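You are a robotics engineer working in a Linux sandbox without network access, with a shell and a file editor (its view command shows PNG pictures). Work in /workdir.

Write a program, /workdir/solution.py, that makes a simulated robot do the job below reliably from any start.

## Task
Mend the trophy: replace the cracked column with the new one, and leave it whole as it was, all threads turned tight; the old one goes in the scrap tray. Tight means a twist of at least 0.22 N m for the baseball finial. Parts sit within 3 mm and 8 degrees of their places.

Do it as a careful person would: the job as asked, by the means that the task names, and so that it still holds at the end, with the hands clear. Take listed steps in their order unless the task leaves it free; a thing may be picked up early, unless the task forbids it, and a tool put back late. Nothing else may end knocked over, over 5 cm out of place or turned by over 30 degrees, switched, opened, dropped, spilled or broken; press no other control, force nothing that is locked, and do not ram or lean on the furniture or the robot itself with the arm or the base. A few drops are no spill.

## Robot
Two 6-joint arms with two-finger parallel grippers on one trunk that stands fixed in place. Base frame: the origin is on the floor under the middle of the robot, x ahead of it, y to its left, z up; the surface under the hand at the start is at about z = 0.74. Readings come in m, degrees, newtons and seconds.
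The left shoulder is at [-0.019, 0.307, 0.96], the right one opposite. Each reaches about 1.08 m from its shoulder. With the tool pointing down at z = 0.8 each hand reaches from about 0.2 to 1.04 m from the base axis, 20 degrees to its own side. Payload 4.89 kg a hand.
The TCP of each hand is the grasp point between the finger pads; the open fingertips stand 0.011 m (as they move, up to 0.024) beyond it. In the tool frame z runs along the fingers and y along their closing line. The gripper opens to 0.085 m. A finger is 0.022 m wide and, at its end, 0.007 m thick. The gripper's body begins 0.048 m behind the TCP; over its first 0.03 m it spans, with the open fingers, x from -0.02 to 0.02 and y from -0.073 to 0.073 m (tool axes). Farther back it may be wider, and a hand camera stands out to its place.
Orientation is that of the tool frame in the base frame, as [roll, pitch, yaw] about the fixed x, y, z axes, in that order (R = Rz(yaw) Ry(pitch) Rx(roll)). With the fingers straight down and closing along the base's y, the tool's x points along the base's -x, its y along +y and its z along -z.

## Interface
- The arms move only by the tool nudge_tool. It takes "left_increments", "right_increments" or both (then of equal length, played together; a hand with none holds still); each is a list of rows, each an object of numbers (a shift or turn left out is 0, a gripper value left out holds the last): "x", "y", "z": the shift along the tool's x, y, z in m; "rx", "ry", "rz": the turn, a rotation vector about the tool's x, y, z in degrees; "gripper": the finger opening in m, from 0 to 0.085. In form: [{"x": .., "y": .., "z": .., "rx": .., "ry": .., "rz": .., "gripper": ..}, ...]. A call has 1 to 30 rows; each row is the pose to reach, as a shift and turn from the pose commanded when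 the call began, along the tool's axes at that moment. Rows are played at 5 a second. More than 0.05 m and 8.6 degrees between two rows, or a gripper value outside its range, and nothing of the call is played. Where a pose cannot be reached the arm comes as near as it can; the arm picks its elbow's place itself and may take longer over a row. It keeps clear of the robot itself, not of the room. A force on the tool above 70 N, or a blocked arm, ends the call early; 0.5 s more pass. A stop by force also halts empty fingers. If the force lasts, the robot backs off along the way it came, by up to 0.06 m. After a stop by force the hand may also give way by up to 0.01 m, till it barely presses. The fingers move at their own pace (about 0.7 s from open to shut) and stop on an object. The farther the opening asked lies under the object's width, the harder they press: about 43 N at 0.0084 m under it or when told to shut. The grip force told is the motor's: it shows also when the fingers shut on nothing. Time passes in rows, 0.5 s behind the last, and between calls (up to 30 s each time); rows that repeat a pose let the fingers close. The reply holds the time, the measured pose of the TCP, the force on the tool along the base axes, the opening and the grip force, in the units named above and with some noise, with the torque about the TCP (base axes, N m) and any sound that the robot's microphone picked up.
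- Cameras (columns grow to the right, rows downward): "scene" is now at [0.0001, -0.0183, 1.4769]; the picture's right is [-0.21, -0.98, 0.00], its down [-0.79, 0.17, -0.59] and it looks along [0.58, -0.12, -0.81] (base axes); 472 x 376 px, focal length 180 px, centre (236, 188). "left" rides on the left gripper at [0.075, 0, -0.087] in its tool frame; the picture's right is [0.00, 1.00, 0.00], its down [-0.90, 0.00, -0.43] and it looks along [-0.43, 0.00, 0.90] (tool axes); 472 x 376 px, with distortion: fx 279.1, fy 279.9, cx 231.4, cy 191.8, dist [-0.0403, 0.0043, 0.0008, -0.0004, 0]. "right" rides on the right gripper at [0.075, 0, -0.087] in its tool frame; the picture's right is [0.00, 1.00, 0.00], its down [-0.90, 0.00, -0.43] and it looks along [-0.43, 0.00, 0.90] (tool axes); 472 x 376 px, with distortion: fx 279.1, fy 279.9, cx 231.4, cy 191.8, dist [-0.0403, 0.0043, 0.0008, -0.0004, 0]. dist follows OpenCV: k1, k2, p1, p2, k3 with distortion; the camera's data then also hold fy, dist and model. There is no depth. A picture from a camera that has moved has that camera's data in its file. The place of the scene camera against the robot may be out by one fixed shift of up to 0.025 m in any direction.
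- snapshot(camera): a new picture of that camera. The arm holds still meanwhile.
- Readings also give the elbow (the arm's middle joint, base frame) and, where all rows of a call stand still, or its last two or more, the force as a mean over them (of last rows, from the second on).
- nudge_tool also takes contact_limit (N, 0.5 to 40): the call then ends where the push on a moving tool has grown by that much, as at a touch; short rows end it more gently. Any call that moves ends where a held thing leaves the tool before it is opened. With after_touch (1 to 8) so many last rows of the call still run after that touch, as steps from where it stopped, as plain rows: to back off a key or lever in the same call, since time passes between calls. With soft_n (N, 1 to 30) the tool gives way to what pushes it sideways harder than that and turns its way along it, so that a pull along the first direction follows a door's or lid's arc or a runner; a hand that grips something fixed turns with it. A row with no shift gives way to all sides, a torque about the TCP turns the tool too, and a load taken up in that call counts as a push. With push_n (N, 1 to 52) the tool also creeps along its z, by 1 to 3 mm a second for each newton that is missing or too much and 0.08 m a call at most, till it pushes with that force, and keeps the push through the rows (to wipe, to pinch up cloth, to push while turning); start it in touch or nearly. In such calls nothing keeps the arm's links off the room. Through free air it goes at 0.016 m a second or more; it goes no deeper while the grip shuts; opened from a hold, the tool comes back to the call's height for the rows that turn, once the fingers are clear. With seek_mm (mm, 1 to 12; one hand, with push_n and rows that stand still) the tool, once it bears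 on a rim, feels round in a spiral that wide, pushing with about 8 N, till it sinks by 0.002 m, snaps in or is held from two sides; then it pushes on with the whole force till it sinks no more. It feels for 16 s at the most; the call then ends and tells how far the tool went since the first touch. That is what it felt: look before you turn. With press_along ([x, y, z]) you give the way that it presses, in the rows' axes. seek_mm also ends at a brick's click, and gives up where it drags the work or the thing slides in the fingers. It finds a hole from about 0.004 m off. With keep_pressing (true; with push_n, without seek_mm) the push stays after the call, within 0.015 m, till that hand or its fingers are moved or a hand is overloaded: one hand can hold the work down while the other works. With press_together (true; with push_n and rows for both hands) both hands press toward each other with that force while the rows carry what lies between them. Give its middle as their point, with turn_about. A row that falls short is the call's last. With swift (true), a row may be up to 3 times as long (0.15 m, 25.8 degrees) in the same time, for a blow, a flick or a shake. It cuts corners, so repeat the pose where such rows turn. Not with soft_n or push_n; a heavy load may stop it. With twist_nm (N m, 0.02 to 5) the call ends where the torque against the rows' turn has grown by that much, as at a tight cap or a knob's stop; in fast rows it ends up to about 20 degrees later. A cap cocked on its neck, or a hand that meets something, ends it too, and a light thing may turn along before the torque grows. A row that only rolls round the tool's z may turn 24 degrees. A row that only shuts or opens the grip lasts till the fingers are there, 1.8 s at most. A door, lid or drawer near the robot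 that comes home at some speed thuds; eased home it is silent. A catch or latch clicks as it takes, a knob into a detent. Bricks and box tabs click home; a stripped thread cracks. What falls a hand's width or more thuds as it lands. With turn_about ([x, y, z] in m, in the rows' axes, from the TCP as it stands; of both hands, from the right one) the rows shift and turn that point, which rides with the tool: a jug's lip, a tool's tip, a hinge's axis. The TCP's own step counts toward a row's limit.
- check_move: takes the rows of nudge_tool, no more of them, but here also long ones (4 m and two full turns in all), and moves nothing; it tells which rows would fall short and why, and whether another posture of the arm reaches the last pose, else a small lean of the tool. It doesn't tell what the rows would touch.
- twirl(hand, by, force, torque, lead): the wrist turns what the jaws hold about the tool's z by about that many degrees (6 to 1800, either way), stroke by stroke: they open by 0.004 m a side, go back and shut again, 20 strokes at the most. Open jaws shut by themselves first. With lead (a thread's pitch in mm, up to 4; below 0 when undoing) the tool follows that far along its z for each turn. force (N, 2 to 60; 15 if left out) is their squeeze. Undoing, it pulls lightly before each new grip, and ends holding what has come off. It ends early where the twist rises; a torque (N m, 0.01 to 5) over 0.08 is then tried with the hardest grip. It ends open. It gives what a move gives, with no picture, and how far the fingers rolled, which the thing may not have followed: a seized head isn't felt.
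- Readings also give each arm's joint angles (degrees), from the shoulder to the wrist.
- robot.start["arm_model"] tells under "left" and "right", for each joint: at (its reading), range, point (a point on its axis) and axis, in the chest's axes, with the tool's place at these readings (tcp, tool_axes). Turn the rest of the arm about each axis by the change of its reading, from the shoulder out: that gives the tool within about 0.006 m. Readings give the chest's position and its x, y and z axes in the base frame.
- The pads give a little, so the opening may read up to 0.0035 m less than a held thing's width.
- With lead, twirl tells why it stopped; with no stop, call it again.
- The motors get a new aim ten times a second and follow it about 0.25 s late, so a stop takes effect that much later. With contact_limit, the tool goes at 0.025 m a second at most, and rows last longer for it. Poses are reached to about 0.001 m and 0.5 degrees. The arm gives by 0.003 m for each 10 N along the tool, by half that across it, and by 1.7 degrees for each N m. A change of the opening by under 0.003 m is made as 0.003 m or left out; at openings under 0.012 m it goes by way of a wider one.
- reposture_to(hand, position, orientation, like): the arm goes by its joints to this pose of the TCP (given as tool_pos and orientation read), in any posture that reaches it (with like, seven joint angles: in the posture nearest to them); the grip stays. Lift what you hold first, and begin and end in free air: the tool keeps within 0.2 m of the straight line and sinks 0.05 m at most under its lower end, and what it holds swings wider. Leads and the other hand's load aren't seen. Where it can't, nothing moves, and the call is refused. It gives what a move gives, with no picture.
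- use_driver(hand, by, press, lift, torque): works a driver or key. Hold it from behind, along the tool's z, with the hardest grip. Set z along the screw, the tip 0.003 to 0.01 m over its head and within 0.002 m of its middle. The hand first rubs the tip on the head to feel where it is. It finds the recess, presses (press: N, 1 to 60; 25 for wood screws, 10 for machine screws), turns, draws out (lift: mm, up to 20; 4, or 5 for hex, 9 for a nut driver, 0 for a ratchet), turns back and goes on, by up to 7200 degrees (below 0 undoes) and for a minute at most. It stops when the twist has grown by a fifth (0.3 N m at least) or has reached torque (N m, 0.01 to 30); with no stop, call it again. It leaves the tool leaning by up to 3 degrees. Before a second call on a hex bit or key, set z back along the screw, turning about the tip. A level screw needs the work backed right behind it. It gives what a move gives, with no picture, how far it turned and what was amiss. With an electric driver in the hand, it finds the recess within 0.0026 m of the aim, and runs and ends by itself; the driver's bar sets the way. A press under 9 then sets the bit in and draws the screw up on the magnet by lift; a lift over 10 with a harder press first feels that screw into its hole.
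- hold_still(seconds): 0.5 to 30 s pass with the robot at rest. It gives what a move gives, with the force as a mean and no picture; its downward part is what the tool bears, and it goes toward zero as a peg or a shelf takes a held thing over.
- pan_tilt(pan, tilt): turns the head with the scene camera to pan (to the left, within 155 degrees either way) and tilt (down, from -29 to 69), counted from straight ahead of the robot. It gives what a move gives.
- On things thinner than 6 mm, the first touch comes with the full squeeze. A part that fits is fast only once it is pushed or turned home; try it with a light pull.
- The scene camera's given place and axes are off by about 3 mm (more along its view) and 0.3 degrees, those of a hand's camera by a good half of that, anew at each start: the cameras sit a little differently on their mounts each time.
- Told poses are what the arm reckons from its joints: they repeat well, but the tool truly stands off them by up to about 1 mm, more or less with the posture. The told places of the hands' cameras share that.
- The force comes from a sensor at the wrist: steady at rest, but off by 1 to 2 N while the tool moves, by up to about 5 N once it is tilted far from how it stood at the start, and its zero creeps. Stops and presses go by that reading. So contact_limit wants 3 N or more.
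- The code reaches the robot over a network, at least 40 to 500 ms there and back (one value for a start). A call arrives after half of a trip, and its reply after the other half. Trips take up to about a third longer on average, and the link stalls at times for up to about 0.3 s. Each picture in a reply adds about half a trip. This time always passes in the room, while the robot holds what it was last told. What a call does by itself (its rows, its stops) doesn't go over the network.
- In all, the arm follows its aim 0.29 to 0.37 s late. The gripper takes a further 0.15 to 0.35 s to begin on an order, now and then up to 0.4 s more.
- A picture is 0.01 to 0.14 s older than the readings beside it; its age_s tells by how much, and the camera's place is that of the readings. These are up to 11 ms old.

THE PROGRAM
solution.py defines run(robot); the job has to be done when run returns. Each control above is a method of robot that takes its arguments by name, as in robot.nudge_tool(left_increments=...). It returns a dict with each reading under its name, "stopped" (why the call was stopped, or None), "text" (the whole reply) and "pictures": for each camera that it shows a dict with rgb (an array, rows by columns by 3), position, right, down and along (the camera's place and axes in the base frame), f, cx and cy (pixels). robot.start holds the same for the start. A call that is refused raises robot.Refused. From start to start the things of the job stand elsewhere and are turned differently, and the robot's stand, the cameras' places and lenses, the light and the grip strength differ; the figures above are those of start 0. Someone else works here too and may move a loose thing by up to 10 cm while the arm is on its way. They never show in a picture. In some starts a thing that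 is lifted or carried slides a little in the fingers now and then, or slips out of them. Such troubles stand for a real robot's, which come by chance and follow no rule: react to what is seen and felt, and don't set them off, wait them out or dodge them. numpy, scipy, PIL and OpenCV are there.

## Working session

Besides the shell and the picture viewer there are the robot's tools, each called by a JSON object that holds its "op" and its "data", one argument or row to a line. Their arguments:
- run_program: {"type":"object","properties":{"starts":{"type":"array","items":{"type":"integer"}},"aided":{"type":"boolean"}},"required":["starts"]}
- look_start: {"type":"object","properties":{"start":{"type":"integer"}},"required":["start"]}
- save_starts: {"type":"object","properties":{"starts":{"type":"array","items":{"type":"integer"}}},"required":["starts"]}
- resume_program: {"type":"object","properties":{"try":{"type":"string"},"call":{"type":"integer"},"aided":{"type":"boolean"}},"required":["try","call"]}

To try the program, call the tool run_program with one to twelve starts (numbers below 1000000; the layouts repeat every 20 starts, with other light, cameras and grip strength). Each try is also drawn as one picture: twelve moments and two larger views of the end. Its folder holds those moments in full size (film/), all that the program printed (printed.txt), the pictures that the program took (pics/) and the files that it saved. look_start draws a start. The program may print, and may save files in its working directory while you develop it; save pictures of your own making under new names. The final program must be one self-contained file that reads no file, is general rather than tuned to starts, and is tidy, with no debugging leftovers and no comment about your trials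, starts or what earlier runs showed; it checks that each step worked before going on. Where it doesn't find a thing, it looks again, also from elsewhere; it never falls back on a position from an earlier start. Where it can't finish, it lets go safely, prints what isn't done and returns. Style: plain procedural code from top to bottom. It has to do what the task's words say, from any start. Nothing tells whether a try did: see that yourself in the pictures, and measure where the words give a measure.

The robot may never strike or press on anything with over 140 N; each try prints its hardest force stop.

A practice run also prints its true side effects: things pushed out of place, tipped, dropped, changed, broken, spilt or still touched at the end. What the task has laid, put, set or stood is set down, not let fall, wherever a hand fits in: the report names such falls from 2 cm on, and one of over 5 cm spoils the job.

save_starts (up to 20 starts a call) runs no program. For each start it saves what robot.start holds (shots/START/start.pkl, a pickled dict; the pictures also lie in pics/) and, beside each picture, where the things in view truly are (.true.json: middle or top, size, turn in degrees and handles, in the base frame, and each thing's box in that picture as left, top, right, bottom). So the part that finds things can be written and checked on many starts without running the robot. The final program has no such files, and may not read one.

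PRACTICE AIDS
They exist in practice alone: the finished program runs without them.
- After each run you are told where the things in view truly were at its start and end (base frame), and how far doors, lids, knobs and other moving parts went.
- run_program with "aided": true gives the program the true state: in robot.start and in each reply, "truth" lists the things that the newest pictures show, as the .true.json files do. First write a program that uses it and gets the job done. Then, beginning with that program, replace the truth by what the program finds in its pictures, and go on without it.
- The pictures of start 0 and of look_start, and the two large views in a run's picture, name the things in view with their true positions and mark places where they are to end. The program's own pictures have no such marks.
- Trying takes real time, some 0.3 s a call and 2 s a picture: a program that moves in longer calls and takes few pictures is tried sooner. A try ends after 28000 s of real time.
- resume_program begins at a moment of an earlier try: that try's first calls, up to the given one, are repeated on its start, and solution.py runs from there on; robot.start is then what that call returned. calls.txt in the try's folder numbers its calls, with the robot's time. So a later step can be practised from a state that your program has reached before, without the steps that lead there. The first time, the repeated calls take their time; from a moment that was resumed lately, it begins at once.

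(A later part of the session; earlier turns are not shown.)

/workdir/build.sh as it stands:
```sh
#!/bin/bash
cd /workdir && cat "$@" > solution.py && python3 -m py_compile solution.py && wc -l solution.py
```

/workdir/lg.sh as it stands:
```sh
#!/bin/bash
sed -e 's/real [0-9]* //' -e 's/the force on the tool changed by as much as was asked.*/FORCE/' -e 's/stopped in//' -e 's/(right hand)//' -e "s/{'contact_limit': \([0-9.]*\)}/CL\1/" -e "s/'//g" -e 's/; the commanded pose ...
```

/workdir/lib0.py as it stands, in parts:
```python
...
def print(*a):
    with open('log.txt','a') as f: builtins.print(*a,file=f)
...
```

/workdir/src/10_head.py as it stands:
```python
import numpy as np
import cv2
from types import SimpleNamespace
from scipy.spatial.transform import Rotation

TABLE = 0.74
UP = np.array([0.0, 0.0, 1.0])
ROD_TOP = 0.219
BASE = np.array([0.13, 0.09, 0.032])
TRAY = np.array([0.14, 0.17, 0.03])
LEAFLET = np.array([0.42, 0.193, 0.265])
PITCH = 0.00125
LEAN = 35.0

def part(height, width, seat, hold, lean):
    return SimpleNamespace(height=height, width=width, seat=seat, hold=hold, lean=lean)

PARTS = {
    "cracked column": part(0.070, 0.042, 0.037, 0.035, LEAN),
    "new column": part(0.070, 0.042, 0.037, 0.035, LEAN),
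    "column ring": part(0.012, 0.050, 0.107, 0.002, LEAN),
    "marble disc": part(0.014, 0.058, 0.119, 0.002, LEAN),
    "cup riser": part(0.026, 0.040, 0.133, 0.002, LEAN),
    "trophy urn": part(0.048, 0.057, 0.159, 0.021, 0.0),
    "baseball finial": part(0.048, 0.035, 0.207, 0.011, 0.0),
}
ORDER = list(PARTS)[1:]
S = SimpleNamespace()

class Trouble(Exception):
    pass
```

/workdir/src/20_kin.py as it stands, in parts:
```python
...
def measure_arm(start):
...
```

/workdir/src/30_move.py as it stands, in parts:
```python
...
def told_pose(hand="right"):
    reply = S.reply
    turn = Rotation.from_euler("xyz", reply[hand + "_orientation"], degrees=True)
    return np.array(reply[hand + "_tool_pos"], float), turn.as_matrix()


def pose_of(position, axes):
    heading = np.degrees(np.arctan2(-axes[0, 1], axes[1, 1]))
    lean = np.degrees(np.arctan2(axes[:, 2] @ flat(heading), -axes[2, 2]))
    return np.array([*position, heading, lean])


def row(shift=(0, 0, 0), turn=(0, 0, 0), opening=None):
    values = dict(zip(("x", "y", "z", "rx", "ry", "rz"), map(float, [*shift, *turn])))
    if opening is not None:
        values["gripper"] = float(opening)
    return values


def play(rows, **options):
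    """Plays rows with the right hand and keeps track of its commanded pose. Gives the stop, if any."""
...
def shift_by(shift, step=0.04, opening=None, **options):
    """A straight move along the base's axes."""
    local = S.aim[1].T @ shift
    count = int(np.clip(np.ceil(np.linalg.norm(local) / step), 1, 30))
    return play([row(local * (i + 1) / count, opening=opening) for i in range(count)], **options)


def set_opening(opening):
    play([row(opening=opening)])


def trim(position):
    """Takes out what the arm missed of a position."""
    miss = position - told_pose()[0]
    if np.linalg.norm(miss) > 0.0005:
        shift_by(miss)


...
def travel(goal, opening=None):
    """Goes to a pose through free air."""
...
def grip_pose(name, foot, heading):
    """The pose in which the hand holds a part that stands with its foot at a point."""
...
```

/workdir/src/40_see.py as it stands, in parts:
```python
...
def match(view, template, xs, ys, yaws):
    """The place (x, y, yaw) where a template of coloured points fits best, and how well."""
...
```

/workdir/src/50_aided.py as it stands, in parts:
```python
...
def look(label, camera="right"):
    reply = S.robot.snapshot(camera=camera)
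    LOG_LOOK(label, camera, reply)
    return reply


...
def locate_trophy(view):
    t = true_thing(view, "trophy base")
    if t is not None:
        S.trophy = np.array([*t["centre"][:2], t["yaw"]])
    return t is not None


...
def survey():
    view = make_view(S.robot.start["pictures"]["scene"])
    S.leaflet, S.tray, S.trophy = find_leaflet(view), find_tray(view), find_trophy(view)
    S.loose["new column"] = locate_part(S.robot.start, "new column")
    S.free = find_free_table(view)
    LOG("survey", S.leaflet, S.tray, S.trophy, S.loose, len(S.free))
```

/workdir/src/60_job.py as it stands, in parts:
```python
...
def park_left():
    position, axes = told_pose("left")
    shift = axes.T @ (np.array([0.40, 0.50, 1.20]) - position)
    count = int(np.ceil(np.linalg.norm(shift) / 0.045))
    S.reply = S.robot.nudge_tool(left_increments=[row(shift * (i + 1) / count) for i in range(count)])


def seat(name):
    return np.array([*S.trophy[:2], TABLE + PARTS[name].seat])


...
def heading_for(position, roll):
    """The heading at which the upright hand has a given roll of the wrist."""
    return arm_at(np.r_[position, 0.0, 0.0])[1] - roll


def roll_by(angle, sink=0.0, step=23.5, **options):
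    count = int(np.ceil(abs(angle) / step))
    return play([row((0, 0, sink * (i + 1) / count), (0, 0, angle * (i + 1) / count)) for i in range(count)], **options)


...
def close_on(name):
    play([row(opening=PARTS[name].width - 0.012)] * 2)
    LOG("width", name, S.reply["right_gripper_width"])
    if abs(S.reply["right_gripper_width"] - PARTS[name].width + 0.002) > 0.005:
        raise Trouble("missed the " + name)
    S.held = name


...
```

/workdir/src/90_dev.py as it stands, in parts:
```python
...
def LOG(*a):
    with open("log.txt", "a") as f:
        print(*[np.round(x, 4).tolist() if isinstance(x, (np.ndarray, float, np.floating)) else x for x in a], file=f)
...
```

```bash
cd /workdir && grep -A32 "LOOK 008" runs/007_start7/log.txt | sed -e 's/ err \[[^]]*\]//' | ./lg.sh 230;  for i in 0 1 2 3 4 5 6 8 9 10 11; do echo $i $(grep -A16 "LOOK 008" runs/007_start$i/log.txt | grep "play.* 2 {}" | sed -e 's/.* T \[[^,]*,[^,]*, \([^]]*\)\].*/\1/' | tr '\n' ' ') strokes $(grep -c "^width baseball" runs/007_start$i/log.txt) $(grep -B3 "LOOK 009" runs/007_start$i/log.txt | head -0) $(sed -n '/LOOK 008/,/LOOK 009/p' runs/007_start$i/log.txt | grep -o "base \[[^;]*" | tail -1); done
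```

```text
LOOK 008_ball_in_right_none
  play 26.7 2 {gripper: 0.023}  | [0.3501, -0.3197, 0.9824, -171.7, 0.1] F [-0.17, 0.04, 0.46] T [0.18, 0.13, -0.14] w 0.0344 37.5 j7 164.9 
width baseball finial 0.0344
  play 27.8 1 {rz: -6.0}  | [0.35, -0.3199, 0.9823, -166.1, 0.0] F [-0.9, 0.0, 0.9] T [-0.64, -0.06, -0.33] w 0.0344 36.6 j7 159.4 
      = base [0.35, -0.32, 0.849] y-51.0 t0; column ring [0.35, -0.32, 0.853] y-51.0 t0; disc [0.35, -0.32, 0.866] y-51.0 t0; riser [0.35, -0.32, 0.886] y-51.0 t0; urn [0.35, -0.32, 0.923] y-51.0 t0; finial [0.35, -0.32, 0.971] y-
  play 28.9 2 {}  | [0.3498, -0.3199, 0.9823, -165.8, -0.0] F [-0.31, 1.74, 0.25] T [-0.34, -0.09, -0.06] w 0.0344 36.9 j7 159.0 
  play 29.9 1 {rz: -6.0}  | [0.3498, -0.3207, 0.9821, -160.4, 0.0] F [-0.9, -2.6, 0.4] T [-0.32, -0.11, -0.2] w 0.0344 36.7 j7 153.8 
      = base [0.35, -0.321, 0.849] y-47.0 t0; column ring [0.35, -0.321, 0.853] y-47.0 t0; disc [0.35, -0.321, 0.866] y-47.0 t0; riser [0.35, -0.321, 0.886] y-47.0 t0; urn [0.35, -0.321, 0.923] y-47.0 t0; finial [0.35, -0.321, 0.9
  play 31.1 2 {}  | [0.3502, -0.3202, 0.9821, -159.8017, -0.2] F [-0.16, -1.85, 0.77] T [0.08, 0.16, -0.18] w 0.0344 36.8 j7 153.2 
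      = base [0.35, -0.321, 0.849] y-46.0 t0; column ring [0.35, -0.321, 0.853] y-46.0 t0; disc [0.35, -0.32, 0.866] y-46.0 t0; riser [0.35, -0.32, 0.886] y-46.0 t0; urn [0.35, -0.32, 0.923] y-46.0 t0; cracked column [0.35, -0.321
  play 32.0 1 {rz: -6.0}  | [0.3502, -0.3203, 0.9821, -154.4993, 0.1] F [0.2, -1.5, 0.8] T [0.0, -0.04, -0.22] w 0.0344 37.3 j7 148.0 
      = base [0.35, -0.321, 0.849] y-42.0 t0; column ring [0.35, -0.321, 0.853] y-42.0 t0; disc [0.35, -0.321, 0.866] y-42.0 t0; riser [0.35, -0.321, 0.886] y-42.0 t0; urn [0.35, -0.321, 0.923] y-42.0 t0; finial [0.35, -0.321, 0.9
  play 33.2 2 {}  | [0.3502, -0.3202, 0.9822, -154.2, 0.0] F [0.93, -0.06, 0.41] T [-0.59, -0.23, 0.12] w 0.0344 37.3 j7 147.6 
      = base [0.35, -0.32, 0.849] y-42.0 t0; column ring [0.35, -0.32, 0.853] y-42.0 t0; disc [0.35, -0.32, 0.866] y-42.0 t0; riser [0.35, -0.32, 0.886] y-42.0 t0; urn [0.35, -0.32, 0.923] y-42.0 t0; finial [0.35, -0.32, 0.971] y-
  play 34.1 1 {rz: -6.0}  | [0.3502, -0.3205, 0.9821, -148.3995, 0.1] F [0.1, -1.5, -0.2] T [-0.33, -0.01, -0.34] w 0.0344 36.7 j7 141.7 
      = base [0.35, -0.321, 0.849] y-37.0 t0; column ring [0.35, -0.321, 0.853] y-37.0 t0; disc [0.35, -0.321, 0.866] y-37.0 t0; riser [0.35, -0.321, 0.886] y-37.0 t0; urn [0.35, -0.321, 0.923] y-37.0 t0; finial [0.35, -0.321, 0.9
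  play 35.3 2 {}  | [0.3503, -0.3198, 0.982, -147.8007, -0.1] F [0.76, -0.36, 0.4] T [-0.42, -0.26, 0.05] w 0.0344 36.5 j7 141.2 
      = base [0.35, -0.32, 0.849] y-37.0 t0; column ring [0.35, -0.32, 0.853] y-37.0 t0; disc [0.35, -0.32, 0.866] y-37.0 t0; riser [0.35, -0.32, 0.886] y-37.0 t0; urn [0.35, -0.32, 0.923] y-37.0 t0; finial [0.35, -0.32, 0.971] y-
  play 36.3 1 {rz: -6.0}  | [0.3501, -0.3206, 0.982, -142.5993, 0.1] F [-0.6, -2.5, 0.2] T [-0.09, -0.07, -0.25] w 0.0344 36.8 j7 135.9 
      = base [0.35, -0.321, 0.849] y-33.0 t0; column ring [0.35, -0.321, 0.853] y-33.0 t0; disc [0.35, -0.321, 0.866] y-33.0 t0; riser [0.35, -0.321, 0.886] y-33.0 t0; urn [0.35, -0.321, 0.923] y-33.0 t0; finial [0.35, -0.321, 0.9
  play 37.4 2 {}  | [0.3502, -0.3203, 0.982, -142.1, -0.0] F [0.27, -1.65, -0.09] T [-0.56, -0.38, 0.07] w 0.0344 36.7 j7 135.4 
  play 40.8 13 {z: -0.0011, rz: -300.0}  | [0.3494, -0.3187, 0.9807, 158.3965, 0.5] F [-0.8, 2.0, -0.5] T [0.26, 0.1, -0.01] w 0.0344 37.6 j7 -165.4 
      = base [0.349, -0.318, 0.85] y-106.0 t1; column ring [0.349, -0.318, 0.854] y-106.0 t1; disc [0.349, -0.318, 0.866] y-106.0 t1; riser [0.349, -0.318, 0.886] y-106.0 t1; urn [0.349, -0.318, 0.923] y-105.0 t1; finial [0.349, -
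  play 42.1 3 {z: -0.0015}  | [0.3503, -0.3199, 0.9809, 158.1997, 0.2] F [0.18, -0.11, -6.19] T [0.02, 0.02, 0.02] w 0.0344 37.5 j7 -165.2 
      = base [0.35, -0.32, 0.85] y-106.0 t0; column ring [0.35, -0.32, 0.854] y-106.0 t0; disc [0.35, -0.32, 0.867] y-106.0 t0; riser [0.35, -0.32, 0.887] y-106.0 t0; urn [0.35, -0.32, 0.923] y-106.0 t0; finial [0.35, -0.32, 0.972
  play 43.7 2 {z: 0.0015, gripper: 0.046}  | [0.3498, -0.3199, 0.9833, 158.1997, 0.2] F [-0.1, 0.0, -0.1] T [0.02, 0.0, 0.01] w 0.0456 0.0 j7 -165.2 
      = base [0.35, -0.32, 0.849] y-106.0 t0; column ring [0.35, -0.32, 0.853] y-106.0 t0; disc [0.35, -0.32, 0.866] y-106.0 t0; riser [0.35, -0.32, 0.886] y-106.0 t0; finial [0.35, -0.32, 0.971] y-105.0 t0; cracked column [0.35, 
  play 47.5 15 {rz: 330.0}  | [0.3496, -0.32, 0.9831, -171.6993, -0.1] F [-0.1, 0.2, 0.0] T [-0.04, 0.01, -0.01] w 0.0456 0.1 j7 164.5 
  play 49.2 2 {gripper: 0.023}  | [0.3497, -0.3198, 0.9833, -171.699, -0.1] F [-0.17, 0.61, 0.34] T [0.68, -0.06, 0.06] w 0.0344 39.3 j7 164.3 
width baseball finial 0.0344
  play 53.0 15 {z: -0.0011, rz: -330.0}  | [0.3503, -0.3199, 0.9833, 157.7991, 0.1] F [0.7, 0.3, 0.3] T [0.2, -0.19, -0.23] w 0.0339 39.1 j7 -165.1 
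      = base [0.351, -0.32, 0.849] y-142.0 t0; column ring [0.351, -0.32, 0.853] y-141.0 t0; disc [0.351, -0.32, 0.866] y-141.0 t0; riser [0.351, -0.32, 0.886] y-141.0 t0; urn [0.351, -0.32, 0.923] y-141.0 t0; finial [0.351, -0.32
  play 54.3 3 {z: -0.0015}  | [0.3506, -0.3198, 0.9834, 158.4, -0.0] F [0.91, -0.05, -2.23] T [0.23, -0.12, -0.02] w 0.0339 38.6 j7 -165.5 
0 -0.15 -0.07 -0.06 -0.05 strokes 7 base [0.503, -0.181, 0.849] y-65.0 t0
1 -0.09 0.04 -0.02 -0.03 strokes 7
2 -0.09 0.07 -0.08 0.01 strokes 7
3 -0.1 0.08 -0.01 -0.02 strokes 7 base [0.452, -0.159, 0.849] y-88.0 t0
4 -0.07 -0.01 -0.03 strokes 7 base [0.407, -0.302, 0.849] y-22.0 t0
5 -0.07 -0.04 0.05 0.02 strokes 7 base [0.603, -0.21, 0.849] y-111.0 t0
6 0.06 -0.06 -0.01 -0.02 strokes 7
8 -0.08 -0.06 -0.04 -0.04 strokes 7 base [0.535, -0.068, 0.849] y-120.0 t0
9 0.14 -0.03 0.05 -0.03 strokes 7
10 0.1 0.09 -0.02 -0.01 strokes 7 base [0.544, -0.129, 0.849] y-112.0 t0
11 0.01 -0.06 -0.04 -0.04 strokes 7 base [0.383, -0.188, 0.849] y-14.0 t0
```

```bash
cd /workdir && cat > tq.py <<'EOF'
import sys,re
def show(f,a,b,maxn=60):
    on=False; base=fin=None; out=[]; cur=None
    for l in open(f):
        if a in l: on=True
        if on and b in l: break
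        if l.startswith('      ='):
            m=re.search(r'base (\[[^]]*\]) y(\S+) t(\d+)',l); 
            if m: base=m.groups()
            m=re.search(r'finial (\[[^]]*\]) y(\S+) t(\d+)',l)
            if m: fin=m.groups()
            if out and on: out[-1][1]=(base,fin)
        if on and l.startswith('  play'):
            m=re.match(r'  play (\S+) real \d+ (\d+) (\{[^}]*\}) (.*?)\| (\[[^]]*\]) F (\[[^]]*\]) T (\[[^]]*\]) w (\S+) (\S+) j7 (\S+) err \[[^]]*\] ?(.*)',l)
            g=m.groups(); z=eval(g[4])[2]
            out.append([f"{g[0]} n{g[1]} {g[2]}{g[3]} z{z} F{g[5]} T{g[6]} w{g[7]}/{g[8]} j{g[9]} {g[10][:60]}".replace("'",""),(base,fin)])
    for s,(b_,f_) in out[:maxn]: print(s,'| base',b_[1] if b_ else '', 't'+b_[2] if b_ else '','fin',(f_[1],eval(f_[0])[2],'t'+f_[2]) if f_ else '')
show(sys.argv[1],sys.argv[2],sys.argv[3],int(sys.argv[4]))
EOF
for i in 0 3 6 7; do echo == $i; python3 tq.py runs/007_start$i/log.txt "LOOK 008" "LOOK 009" 13; done
```

```text
== 0
27.1 n2 {gripper: 0.023}  z0.9819 F[-0.84, 0.83, 0.85] T[-0.25, -0.15, -0.02] w0.0343/41.6 j164.9  | base -67.0 t0 fin ('-67.0', 0.971, 't0')
28.2 n1 {rz: -6.0}  z0.982 F[-1.1, -0.5, 0.6] T[0.05, -0.16, -0.13] w0.0343/41.4 j159.3  | base -67.0 t0 fin ('-61.0', 0.971, 't0')
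29.5 n2 {}  z0.982 F[-0.8, 0.36, 0.82] T[0.22, 0.09, -0.15] w0.0343/41.8 j159.1  | base -67.0 t0 fin ('-61.0', 0.971, 't0')
30.6 n1 {rz: -6.0}  z0.982 F[-2.7, 1.0, 0.9] T[0.12, 0.03, -0.11] w0.0343/41.4 j153.5  | base -67.0 t0 fin ('-55.0', 0.971, 't0')
31.9 n2 {}  z0.982 F[-2.88, 0.63, 1.04] T[0.08, 0.02, -0.07] w0.0343/41.6 j153.3  | base -67.0 t0 fin ('-55.0', 0.971, 't0')
32.9 n1 {rz: -6.0}  z0.9821 F[-3.5, 0.4, 2.7] T[0.04, 0.0, -0.09] w0.0343/41.9 j147.3  | base -66.0 t0 fin ('-49.0', 0.971, 't0')
34.2 n2 {}  z0.9821 F[-3.64, -0.07, 2.6] T[0.13, -0.09, -0.06] w0.0343/41.5 j147.3  | base -66.0 t0 fin ('-49.0', 0.971, 't0')
35.3 n1 {rz: -6.0}  z0.9823 F[-3.7, 0.5, 0.9] T[0.04, -0.12, -0.08] w0.0343/41.9 j141.2  | base -66.0 t0 fin ('-43.0', 0.971, 't0')
36.6 n2 {}  z0.9823 F[-3.54, 0.67, 0.74] T[0.03, -0.08, -0.05] w0.0343/41.8 j141.1  | base -66.0 t0 fin ('-43.0', 0.971, 't0')
37.7 n1 {rz: -6.0}  z0.9824 F[-3.9, 0.3, 2.7] T[0.09, -0.06, -0.07] w0.0343/42.1 j135.4  | base -66.0 t0 fin ('-38.0', 0.971, 't0')
38.9 n2 {}  z0.9824 F[-3.66, 0.35, 2.66] T[0.03, -0.05, -0.04] w0.0343/41.9 j135.4  | base -66.0 t0 fin ('-37.0', 0.971, 't0')
42.4 n13 {z: -0.0011, rz: -300.0}  z0.9834 F[-2.2, -1.3, 0.4] T[0.19, -0.11, -0.04] w0.0343/42.0 j-165.0  | base -66.0 t0 fin ('-97.0', 0.972, 't0')
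43.9 n3 {z: -0.0015}  z0.9834 F[-2.13, -2.24, -2.56] T[0.27, -0.14, -0.02] w0.0343/41.6 j-165.1  | base -66.0 t0 fin ('-97.0', 0.972, 't0')
== 3
30.5 n2 {gripper: 0.023}  z0.9819 F[0.12, 0.37, 0.32] T[0.32, 0.25, -0.11] w0.0344/41.0 j164.9  | base -98.0 t0 fin ('-98.0', 0.971, 't0')
31.6 n1 {rz: -6.0}  z0.9819 F[-0.7, 1.4, 1.0] T[-0.09, 0.05, 0.0] w0.0344/40.7 j159.2  | base -98.0 t0 fin ('-93.0', 0.971, 't0')
33.0 n2 {}  z0.9819 F[0.11, 0.72, 0.58] T[0.16, 0.21, -0.1] w0.0344/41.0 j159.0  | base -98.0 t0 fin ('-92.0', 0.971, 't0')
34.1 n1 {rz: -6.0}  z0.9819 F[-0.4, 1.0, 0.6] T[-0.11, -0.04, 0.01] w0.0344/40.5 j153.0  | base -98.0 t0 fin ('-86.0', 0.971, 't0')
35.5 n2 {}  z0.9819 F[0.16, 0.49, 0.66] T[-0.34, -0.15, 0.08] w0.0344/41.0 j152.9  | base -98.0 t0 fin ('-86.0', 0.971, 't0')
36.6 n1 {rz: -6.0}  z0.9819 F[0.7, 0.9, 0.2] T[-0.21, 0.0, -0.04] w0.0344/41.2 j147.0  | base -98.0 t0 fin ('-80.0', 0.971, 't0')
38.0 n2 {}  z0.9819 F[0.61, 0.64, 0.58] T[-0.13, 0.1, -0.01] w0.0344/40.6 j146.9  | base -98.0 t0 fin ('-80.0', 0.971, 't0')
39.1 n1 {rz: -6.0}  z0.9819 F[0.0, 0.4, -0.2] T[-0.08, -0.01, -0.03] w0.0344/41.0 j140.8  | base -98.0 t0 fin ('-74.0', 0.971, 't0')
40.5 n2 {}  z0.9819 F[0.31, 0.51, 0.04] T[-0.1, 0.05, -0.02] w0.0344/40.5 j140.8  | base -98.0 t0 fin ('-74.0', 0.971, 't0')
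41.6 n1 {rz: -6.0}  z0.982 F[0.3, 0.1, 0.3] T[-0.02, 0.16, -0.07] w0.0344/40.7 j134.7  | base -98.0 t0 fin ('-68.0', 0.971, 't0')
43.0 n2 {}  z0.9819 F[0.22, 0.21, 0.53] T[0.07, 0.18, -0.03] w0.0344/40.7 j134.6  | base -98.0 t0 fin ('-68.0', 0.971, 't0')
46.6 n13 {z: -0.0011, rz: -300.0}  z0.9832 F[-1.4, -3.0, -0.2] T[0.0, 0.13, -0.04] w0.0344/40.7 j-165.5  | base -92.0 t0 fin ('-128.0', 0.972, 't0')
48.2 n3 {z: -0.0015}  z0.9832 F[-0.49, -2.53, -2.67] T[-0.04, 0.13, -0.02] w0.0344/40.7 j-165.5  | base -92.0 t0 fin ('-128.0', 0.972, 't0')
== 6
27.7 n2 {gripper: 0.023}  z0.9826 F[0.03, -0.14, 0.45] T[0.16, 0.27, 0.0] w0.0344/41.8 j164.8  | base -135.0 t0 fin ('-135.0', 0.971, 't0')
28.8 n1 {rz: -6.0}  z0.9826 F[-0.6, -0.1, 3.7] T[0.11, 0.09, -0.13] w0.0344/41.8 j159.5  | base -135.0 t0 fin ('-130.0', 0.971, 't0')
30.1 n2 {}  z0.9826 F[-0.24, 0.11, 3.59] T[-0.12, -0.14, 0.06] w0.0344/42.2 j159.3  | base -135.0 t0 fin ('-130.0', 0.971, 't0')
31.2 n1 {rz: -6.0}  z0.9826 F[-0.4, 0.2, 3.4] T[0.02, 0.02, -0.09] w0.0344/42.7 j153.4  | base -135.0 t0 fin ('-124.0', 0.971, 't0')
32.5 n2 {}  z0.9826 F[-0.32, 0.2, 3.46] T[0.02, 0.0, -0.06] w0.0344/41.7 j153.3  | base -135.0 t0 fin ('-124.0', 0.971, 't0')
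33.6 n1 {rz: -6.0}  z0.9826 F[-0.2, 0.3, 3.4] T[0.0, 0.06, -0.05] w0.0344/41.9 j147.2  | base -135.0 t0 fin ('-118.0', 0.971, 't0')
34.9 n2 {}  z0.9826 F[-0.18, 0.1, 3.33] T[0.03, 0.04, -0.01] w0.0344/42.1 j147.1  | base -135.0 t0 fin ('-118.0', 0.971, 't0')
36.0 n1 {rz: -6.0}  z0.9827 F[0.1, 0.0, 3.6] T[0.04, 0.08, -0.04] w0.0344/41.9 j141.3  | base -135.0 t0 fin ('-112.0', 0.971, 't0')
37.3 n2 {}  z0.9827 F[0.04, -0.1, 3.46] T[0.05, 0.08, -0.02] w0.0344/41.5 j141.2  | base -135.0 t0 fin ('-112.0', 0.971, 't0')
38.4 n1 {rz: -6.0}  z0.9827 F[-0.7, -0.1, 3.5] T[0.06, -0.01, -0.05] w0.0344/41.8 j135.3  | base -135.0 t0 fin ('-106.0', 0.971, 't0')
39.7 n2 {}  z0.9827 F[-0.44, 0.0, 3.37] T[0.07, 0.02, -0.02] w0.0344/41.7 j135.2  | base -135.0 t0 fin ('-106.0', 0.971, 't0')
43.3 n13 {z: -0.0011, rz: -300.0}  z0.9836 F[-0.6, -0.3, 2.3] T[0.03, 0.01, 0.0] w0.0344/42.1 j-165.0  | base -135.0 t0 fin ('-166.0', 0.972, 't0')
44.8 n3 {z: -0.0015}  z0.9836 F[0.22, 0.05, -2.66] T[0.01, 0.02, 0.04] w0.0344/41.8 j-165.0  | base -135.0 t0 fin ('-165.0', 0.972, 't0')
== 7
26.7 n2 {gripper: 0.023}  z0.9824 F[-0.17, 0.04, 0.46] T[0.18, 0.13, -0.14] w0.0344/37.5 j164.9  | base -56.0 t0 fin ('-56.0', 0.971, 't0')
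27.8 n1 {rz: -6.0}  z0.9823 F[-0.9, 0.0, 0.9] T[-0.64, -0.06, -0.33] w0.0344/36.6 j159.4  | base -51.0 t0 fin ('-51.0', 0.971, 't0')
28.9 n2 {}  z0.9823 F[-0.31, 1.74, 0.25] T[-0.34, -0.09, -0.06] w0.0344/36.9 j159.0  | base -51.0 t0 fin ('-51.0', 0.971, 't0')
29.9 n1 {rz: -6.0}  z0.9821 F[-0.9, -2.6, 0.4] T[-0.32, -0.11, -0.2] w0.0344/36.7 j153.8  | base -47.0 t0 fin ('-46.0', 0.971, 't0')
31.1 n2 {}  z0.9821 F[-0.16, -1.85, 0.77] T[0.08, 0.16, -0.18] w0.0344/36.8 j153.2  | base -46.0 t0 fin ('-46.0', 0.971, 't0')
32.0 n1 {rz: -6.0}  z0.9821 F[0.2, -1.5, 0.8] T[0.0, -0.04, -0.22] w0.0344/37.3 j148.0  | base -42.0 t0 fin ('-41.0', 0.971, 't0')
33.2 n2 {}  z0.9822 F[0.93, -0.06, 0.41] T[-0.59, -0.23, 0.12] w0.0344/37.3 j147.6  | base -42.0 t0 fin ('-41.0', 0.971, 't0')
34.1 n1 {rz: -6.0}  z0.9821 F[0.1, -1.5, -0.2] T[-0.33, -0.01, -0.34] w0.0344/36.7 j141.7  | base -37.0 t0 fin ('-37.0', 0.971, 't0')
35.3 n2 {}  z0.982 F[0.76, -0.36, 0.4] T[-0.42, -0.26, 0.05] w0.0344/36.5 j141.2  | base -37.0 t0 fin ('-36.0', 0.971, 't0')
36.3 n1 {rz: -6.0}  z0.982 F[-0.6, -2.5, 0.2] T[-0.09, -0.07, -0.25] w0.0344/36.8 j135.9  | base -33.0 t0 fin ('-32.0', 0.971, 't0')
37.4 n2 {}  z0.982 F[0.27, -1.65, -0.09] T[-0.56, -0.38, 0.07] w0.0344/36.7 j135.4  | base -33.0 t0 fin ('-32.0', 0.971, 't0')
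40.8 n13 {z: -0.0011, rz: -300.0}  z0.9807 F[-0.8, 2.0, -0.5] T[0.26, 0.1, -0.01] w0.0344/37.6 j-165.4  | base -106.0 t1 fin ('-104.0', 0.972, 't1')
42.1 n3 {z: -0.0015}  z0.9809 F[0.18, -0.11, -6.19] T[0.02, 0.02, 0.02] w0.0344/37.5 j-165.2  | base -106.0 t0 fin ('-105.0', 0.972, 't0')
```

```bash
cd /workdir && cat > src/70_exp.py <<'EOF'

def poll(n=3):
    for i in range(n):
        play([row()] * 2)

def run(robot):
    S.robot, S.reply = robot, robot.start
    S.arm, S.aim = measure_arm(robot.start), told_pose()
    S.leaflet = S.tray = S.trophy = S.free = S.held = None
    S.loose, S.stack = {}, ["cracked column"] + ORDER[1:]
    survey(); park_left()
    locate_trophy(robot.start)
    x = round(S.trophy[0], 3)
    name = "baseball finial"
    destructive = x in (0.449, 0.503)
    push = x in (0.449, 0.453, 0.407)
    position = np.array([*S.trophy[:2], TABLE + 0.285])
    travel(np.r_[position, heading_for(position, -160 if destructive else 165), 0.0], 0.06)
    pose = grip_pose(name, seat(name), pose_of(*S.aim)[3])
    trim(np.r_[pose[:2], told_pose()[0][2]])
    look("A"); poll(2)
    shift_by((pose[2] - told_pose()[0][2]) * UP, 0.01)
    trim(pose[:3])
    close_on(name)
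    opt = dict(push_n=15) if push else {}
    if push: play([row()] * 3, **opt)
    else: play([row((0, 0, 0.005))] * 2)
    poll(2)
    if destructive:
        for i in range(26):
            play([row((0, 0, PITCH * 8 / 360), (0, 0, 8))], **opt)
            poll(1)
            if "crack" in S.reply["text"] or abs(S.reply["right_wrist_torque"][2]) > 1.5: break
        set_opening(0.06); shift_by(0.06 * UP); look("B")
        return
    for i in range(4):
        play([row(turn=(0, 0, -8))], **opt); poll(1)
    roll_by(-298, -PITCH * 330 / 360, **opt)
    poll(1)
    play([row((0, 0, -0.0045))] * 2)
    for stroke in range(6):
        set_opening(0.046)
        roll_by(330)
        S.aim = told_pose()
        trim(pose[:3] + (stroke + 1) * PITCH * 330 / 360 * UP)
        close_on(name)
        roll_by(-330, -PITCH * 330 / 360)
    shift_by(0.02 * UP, 0.005)
    look("B")
    poll(1)
    shift_by(-0.03 * UP, 0.002, contact_limit=3)
    poll(1)
    for stroke in range(10):
        z = told_pose()[0][2]
        LOG("stroke", stroke, z - pose[2])
        late = z - pose[2] < 0.0022
        force = 15 if late else 5
        opt = dict(push_n=force) if push else {}
        if push: play([row()] * 2, **opt)
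        else: play([row((0, 0, force * 0.0003))] * 2)
        if late:
            stop = roll_by(330, 0 if push else PITCH * 330 / 360, 12, twist_nm=0.15, **opt)
        else:
            stop = roll_by(330, 0 if push else PITCH * 330 / 360, twist_nm=0.2, **opt)
        poll(2)
        tight = False
        if stop:
            if not push: play([row((0, 0, 0.0003 * (15 - S.reply["right_mean force"][2])))] * 2)
            for i in range(12):
                if S.reply["right_joint angles"][6] > 165: break
                play([row(turn=(0, 0, 8))], **(dict(push_n=15) if push else {}))
                a = abs(S.reply["right_wrist_torque"][2])
                poll(1)
                if min(a, abs(S.reply["right_wrist_torque"][2])) > 0.42:
                    tight = True
                    break
        play([row((0, 0, -0.0003 * S.reply["right_mean force"][2]))] * 2)
        set_opening(0.046)
        if tight: break
        S.aim = told_pose()
        roll_by(-165 - S.reply["right_joint angles"][6])
        trim(np.r_[pose[:2], told_pose()[0][2]])
        close_on(name)
    shift_by(0.06 * UP); look("C")
EOF
./build.sh src/10_head.py src/20_kin.py src/30_move.py src/40_see.py src/50_aided.py src/60_job.py src/70_exp.py src/90_dev.py
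```

```text
933 solution.py
```

{"op": "run_program", "data": {
  "starts": [0,6,7,3,4,10],
  "aided": true
}}

```text
start 0: the program ran to its end; ended at 87 s after 65 calls; force stops 0; side effects: none; picture: runs/008_start0/film.png
truly, at the start (base frame, m): trophy base middle [0.503, -0.18, 0.849], turned -67.0 degrees; new column middle [0.511, -0.433, 0.775], turned 19.0 degrees; column ring middle [0.503, -0.18, 0.853], turned -67.0 degrees; marble disc middle [0.503, -0.18, 0.866], turned -67.0 degrees; cup riser middle [0.503, -0.18, 0.886], turned -67.0 degrees; trophy urn middle [0.503, -0.18, 0.923], turned -67.0 degrees; baseball finial middle [0.503, -0.18, 0.971], turned -67.0 degrees; cracked column middle [0.503, -0.18, 0.812], turned -67.0 degrees; scrap top [0.46, 0.19, 0.744], turned -90.0 degrees
truly, at the end (base frame, m): trophy base middle [0.504, -0.182, 0.849], turned -170.0 degrees; new column middle [0.511, -0.433, 0.775], turned 19.0 degrees; column ring middle [0.504, -0.182, 0.853], turned -170.0 degrees; marble disc middle [0.504, -0.182, 0.866], turned -170.0 degrees; cup riser middle [0.504, -0.182, 0.886], turned -170.0 degrees; trophy urn middle [0.504, -0.182, 0.923], turned -170.0 degrees; baseball finial middle [0.504, -0.182, 0.971], turned 163.0 degrees; cracked column middle [0.504, -0.182, 0.812], turned -170.0 degrees; scrap top [0.46, 0.19, 0.744], turned -90.0 degrees; trophy leaflet middle [0.766, -0.281, 0.873], turned -86.0 degrees

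start 6: the program ran to its end; ended at 87 s after 65 calls; force stops 0; side effects: none; picture: runs/008_start6/film.png
truly, at the start (base frame, m): trophy base middle [0.449, -0.081, 0.849], turned -135.0 degrees; new column middle [0.43, -0.262, 0.775], turned -63.0 degrees; column ring middle [0.449, -0.081, 0.853], turned -135.0 degrees; marble disc middle [0.449, -0.081, 0.866], turned -135.0 degrees; cup riser middle [0.449, -0.081, 0.886], turned -135.0 degrees; trophy urn middle [0.449, -0.081, 0.923], turned -135.0 degrees; baseball finial middle [0.449, -0.081, 0.971], turned -135.0 degrees; cracked column middle [0.449, -0.081, 0.812], turned -135.0 degrees; scrap top [0.46, 0.29, 0.744], turned -90.0 degrees; trophy leaflet middle [0.742, -0.003, 0.873], turned -83.0 degrees; scrap tray middle [0.46, 0.29, 0.755], turned -90.0 degrees
truly, at the end (base frame, m): trophy base middle [0.46, -0.081, 0.849], turned -163.0 degrees; new column middle [0.43, -0.262, 0.775], turned -63.0 degrees; column ring middle [0.46, -0.081, 0.853], turned -164.0 degrees; marble disc middle [0.46, -0.081, 0.866], turned -164.0 degrees; cup riser middle [0.46, -0.081, 0.886], turned -164.0 degrees; trophy urn middle [0.46, -0.081, 0.923], turned -164.0 degrees; baseball finial middle [0.46, -0.081, 0.971], turned 120.0 degrees; cracked column middle [0.46, -0.081, 0.812], turned -163.0 degrees; scrap top [0.46, 0.29, 0.744], turned -90.0 degrees; trophy leaflet middle [0.742, -0.003, 0.873], turned -83.0 degrees

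start 7: the program ran to its end; ended at 145 s after 81 calls; force stops 0; side effects: none; picture: runs/008_start7/film.png
truly, at the start (base frame, m): trophy base middle [0.35, -0.32, 0.849], turned -56.0 degrees; new column middle [0.475, -0.258, 0.775], turned 43.0 degrees; column ring middle [0.35, -0.32, 0.853], turned -56.0 degrees; marble disc middle [0.35, -0.32, 0.866], turned -56.0 degrees; cup riser middle [0.35, -0.32, 0.886], turned -56.0 degrees; trophy urn middle [0.35, -0.32, 0.923], turned -56.0 degrees; baseball finial middle [0.35, -0.32, 0.971], turned -56.0 degrees; cracked column middle [0.35, -0.32, 0.812], turned -56.0 degrees; scrap top [0.41, 0.09, 0.744], turned -90.0 degrees; scrap tray middle [0.41, 0.09, 0.755], turned -90.0 degrees
truly, at the end (base frame, m): trophy base middle [0.346, -0.313, 0.849], turned -48.0 degrees; new column middle [0.475, -0.258, 0.775], turned 43.0 degrees; column ring middle [0.346, -0.313, 0.853], turned -48.0 degrees; marble disc middle [0.346, -0.313, 0.866], turned -47.0 degrees; cup riser middle [0.346, -0.313, 0.886], turned -47.0 degrees; trophy urn middle [0.346, -0.313, 0.923], turned -47.0 degrees; baseball finial middle [0.346, -0.313, 0.971], turned -44.0 degrees; cracked column middle [0.346, -0.313, 0.812], turned -48.0 degrees; scrap top [0.41, 0.09, 0.744], turned -90.0 degrees

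start 3: the program ran to its end; ended at 248 s after 121 calls; force stops 0; side effects: none; picture: runs/008_start3/film.png
truly, at the start (base frame, m): trophy base middle [0.453, -0.159, 0.849], turned -98.0 degrees; new column middle [0.353, -0.371, 0.775], turned -22.0 degrees; column ring middle [0.453, -0.159, 0.853], turned -98.0 degrees; marble disc middle [0.453, -0.159, 0.866], turned -98.0 degrees; cup riser middle [0.453, -0.159, 0.886], turned -98.0 degrees; trophy urn middle [0.453, -0.159, 0.923], turned -98.0 degrees; baseball finial middle [0.453, -0.159, 0.971], turned -98.0 degrees; cracked column middle [0.453, -0.159, 0.812], turned -98.0 degrees; scrap top [0.41, 0.24, 0.744], turned -90.0 degrees; trophy leaflet middle [0.656, -0.214, 0.873], turned -88.0 degrees
truly, at the end (base frame, m): trophy base middle [0.453, -0.159, 0.849], turned -98.0 degrees; new column middle [0.353, -0.371, 0.775], turned -22.0 degrees; column ring middle [0.453, -0.159, 0.853], turned -98.0 degrees; marble disc middle [0.453, -0.159, 0.866], turned -98.0 degrees; cup riser middle [0.453, -0.159, 0.886], turned -98.0 degrees; trophy urn middle [0.453, -0.159, 0.923], turned -98.0 degrees; baseball finial middle [0.453, -0.159, 0.971], turned 28.0 degrees; cracked column middle [0.453, -0.159, 0.812], turned -98.0 degrees; scrap top [0.41, 0.24, 0.744], turned -90.0 degrees; trophy leaflet middle [0.656, -0.214, 0.873], turned -88.0 degrees

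start 4: the program ran to its end; ended at 223 s after 124 calls; force stops 0; side effects: none; picture: runs/008_start4/film.png
truly, at the start (base frame, m): trophy base middle [0.407, -0.303, 0.849], turned -23.0 degrees; new column middle [0.572, -0.429, 0.775], turned 74.0 degrees; column ring middle [0.407, -0.303, 0.853], turned -23.0 degrees; marble disc middle [0.407, -0.303, 0.866], turned -23.0 degrees; cup riser middle [0.407, -0.303, 0.886], turned -23.0 degrees; trophy urn middle [0.407, -0.303, 0.923], turned -23.0 degrees; baseball finial middle [0.407, -0.303, 0.971], turned -23.0 degrees; cracked column middle [0.407, -0.303, 0.812], turned -23.0 degrees; scrap top [0.46, 0.19, 0.744], turned -90.0 degrees
truly, at the end (base frame, m): trophy base middle [0.406, -0.302, 0.849], turned -21.0 degrees; new column middle [0.572, -0.429, 0.775], turned 74.0 degrees; column ring middle [0.407, -0.302, 0.853], turned -21.0 degrees; marble disc middle [0.407, -0.302, 0.866], turned -21.0 degrees; cup riser middle [0.407, -0.302, 0.886], turned -21.0 degrees; trophy urn middle [0.406, -0.302, 0.923], turned -21.0 degrees; baseball finial middle [0.406, -0.302, 0.971], turned 87.0 degrees; cracked column middle [0.407, -0.302, 0.812], turned -21.0 degrees; scrap top [0.46, 0.19, 0.744], turned -90.0 degrees

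start 10: the program ran to its end; ended at 359 s after 227 calls; force stops 0; side effects: none; picture: runs/008_start10/film.png
truly, at the start (base frame, m): trophy base middle [0.544, -0.128, 0.849], turned -113.0 degrees; new column middle [0.44, -0.251, 0.775], turned -77.0 degrees; column ring middle [0.544, -0.128, 0.853], turned -113.0 degrees; marble disc middle [0.544, -0.128, 0.866], turned -113.0 degrees; cup riser middle [0.544, -0.128, 0.886], turned -113.0 degrees; trophy urn middle [0.544, -0.128, 0.923], turned -113.0 degrees; baseball finial middle [0.544, -0.128, 0.971], turned -113.0 degrees; cracked column middle [0.544, -0.128, 0.812], turned -113.0 degrees; scrap top [0.51, 0.29, 0.744], turned -90.0 degrees
truly, at the end (base frame, m): trophy base middle [0.544, -0.127, 0.849], turned -132.0 degrees; new column middle [0.44, -0.251, 0.775], turned -77.0 degrees; column ring middle [0.544, -0.127, 0.853], turned -133.0 degrees; marble disc middle [0.544, -0.127, 0.866], turned -133.0 degrees; cup riser middle [0.544, -0.127, 0.886], turned -133.0 degrees; trophy urn middle [0.544, -0.127, 0.923], turned -133.0 degrees; baseball finial middle [0.544, -0.127, 0.971], turned -150.0 degrees; cracked column middle [0.544, -0.127, 0.812], turned -133.0 degrees; scrap top [0.51, 0.29, 0.744], turned -90.0 degrees; trophy leaflet middle [0.834, -0.004, 0.873], turned -89.0 degrees
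```

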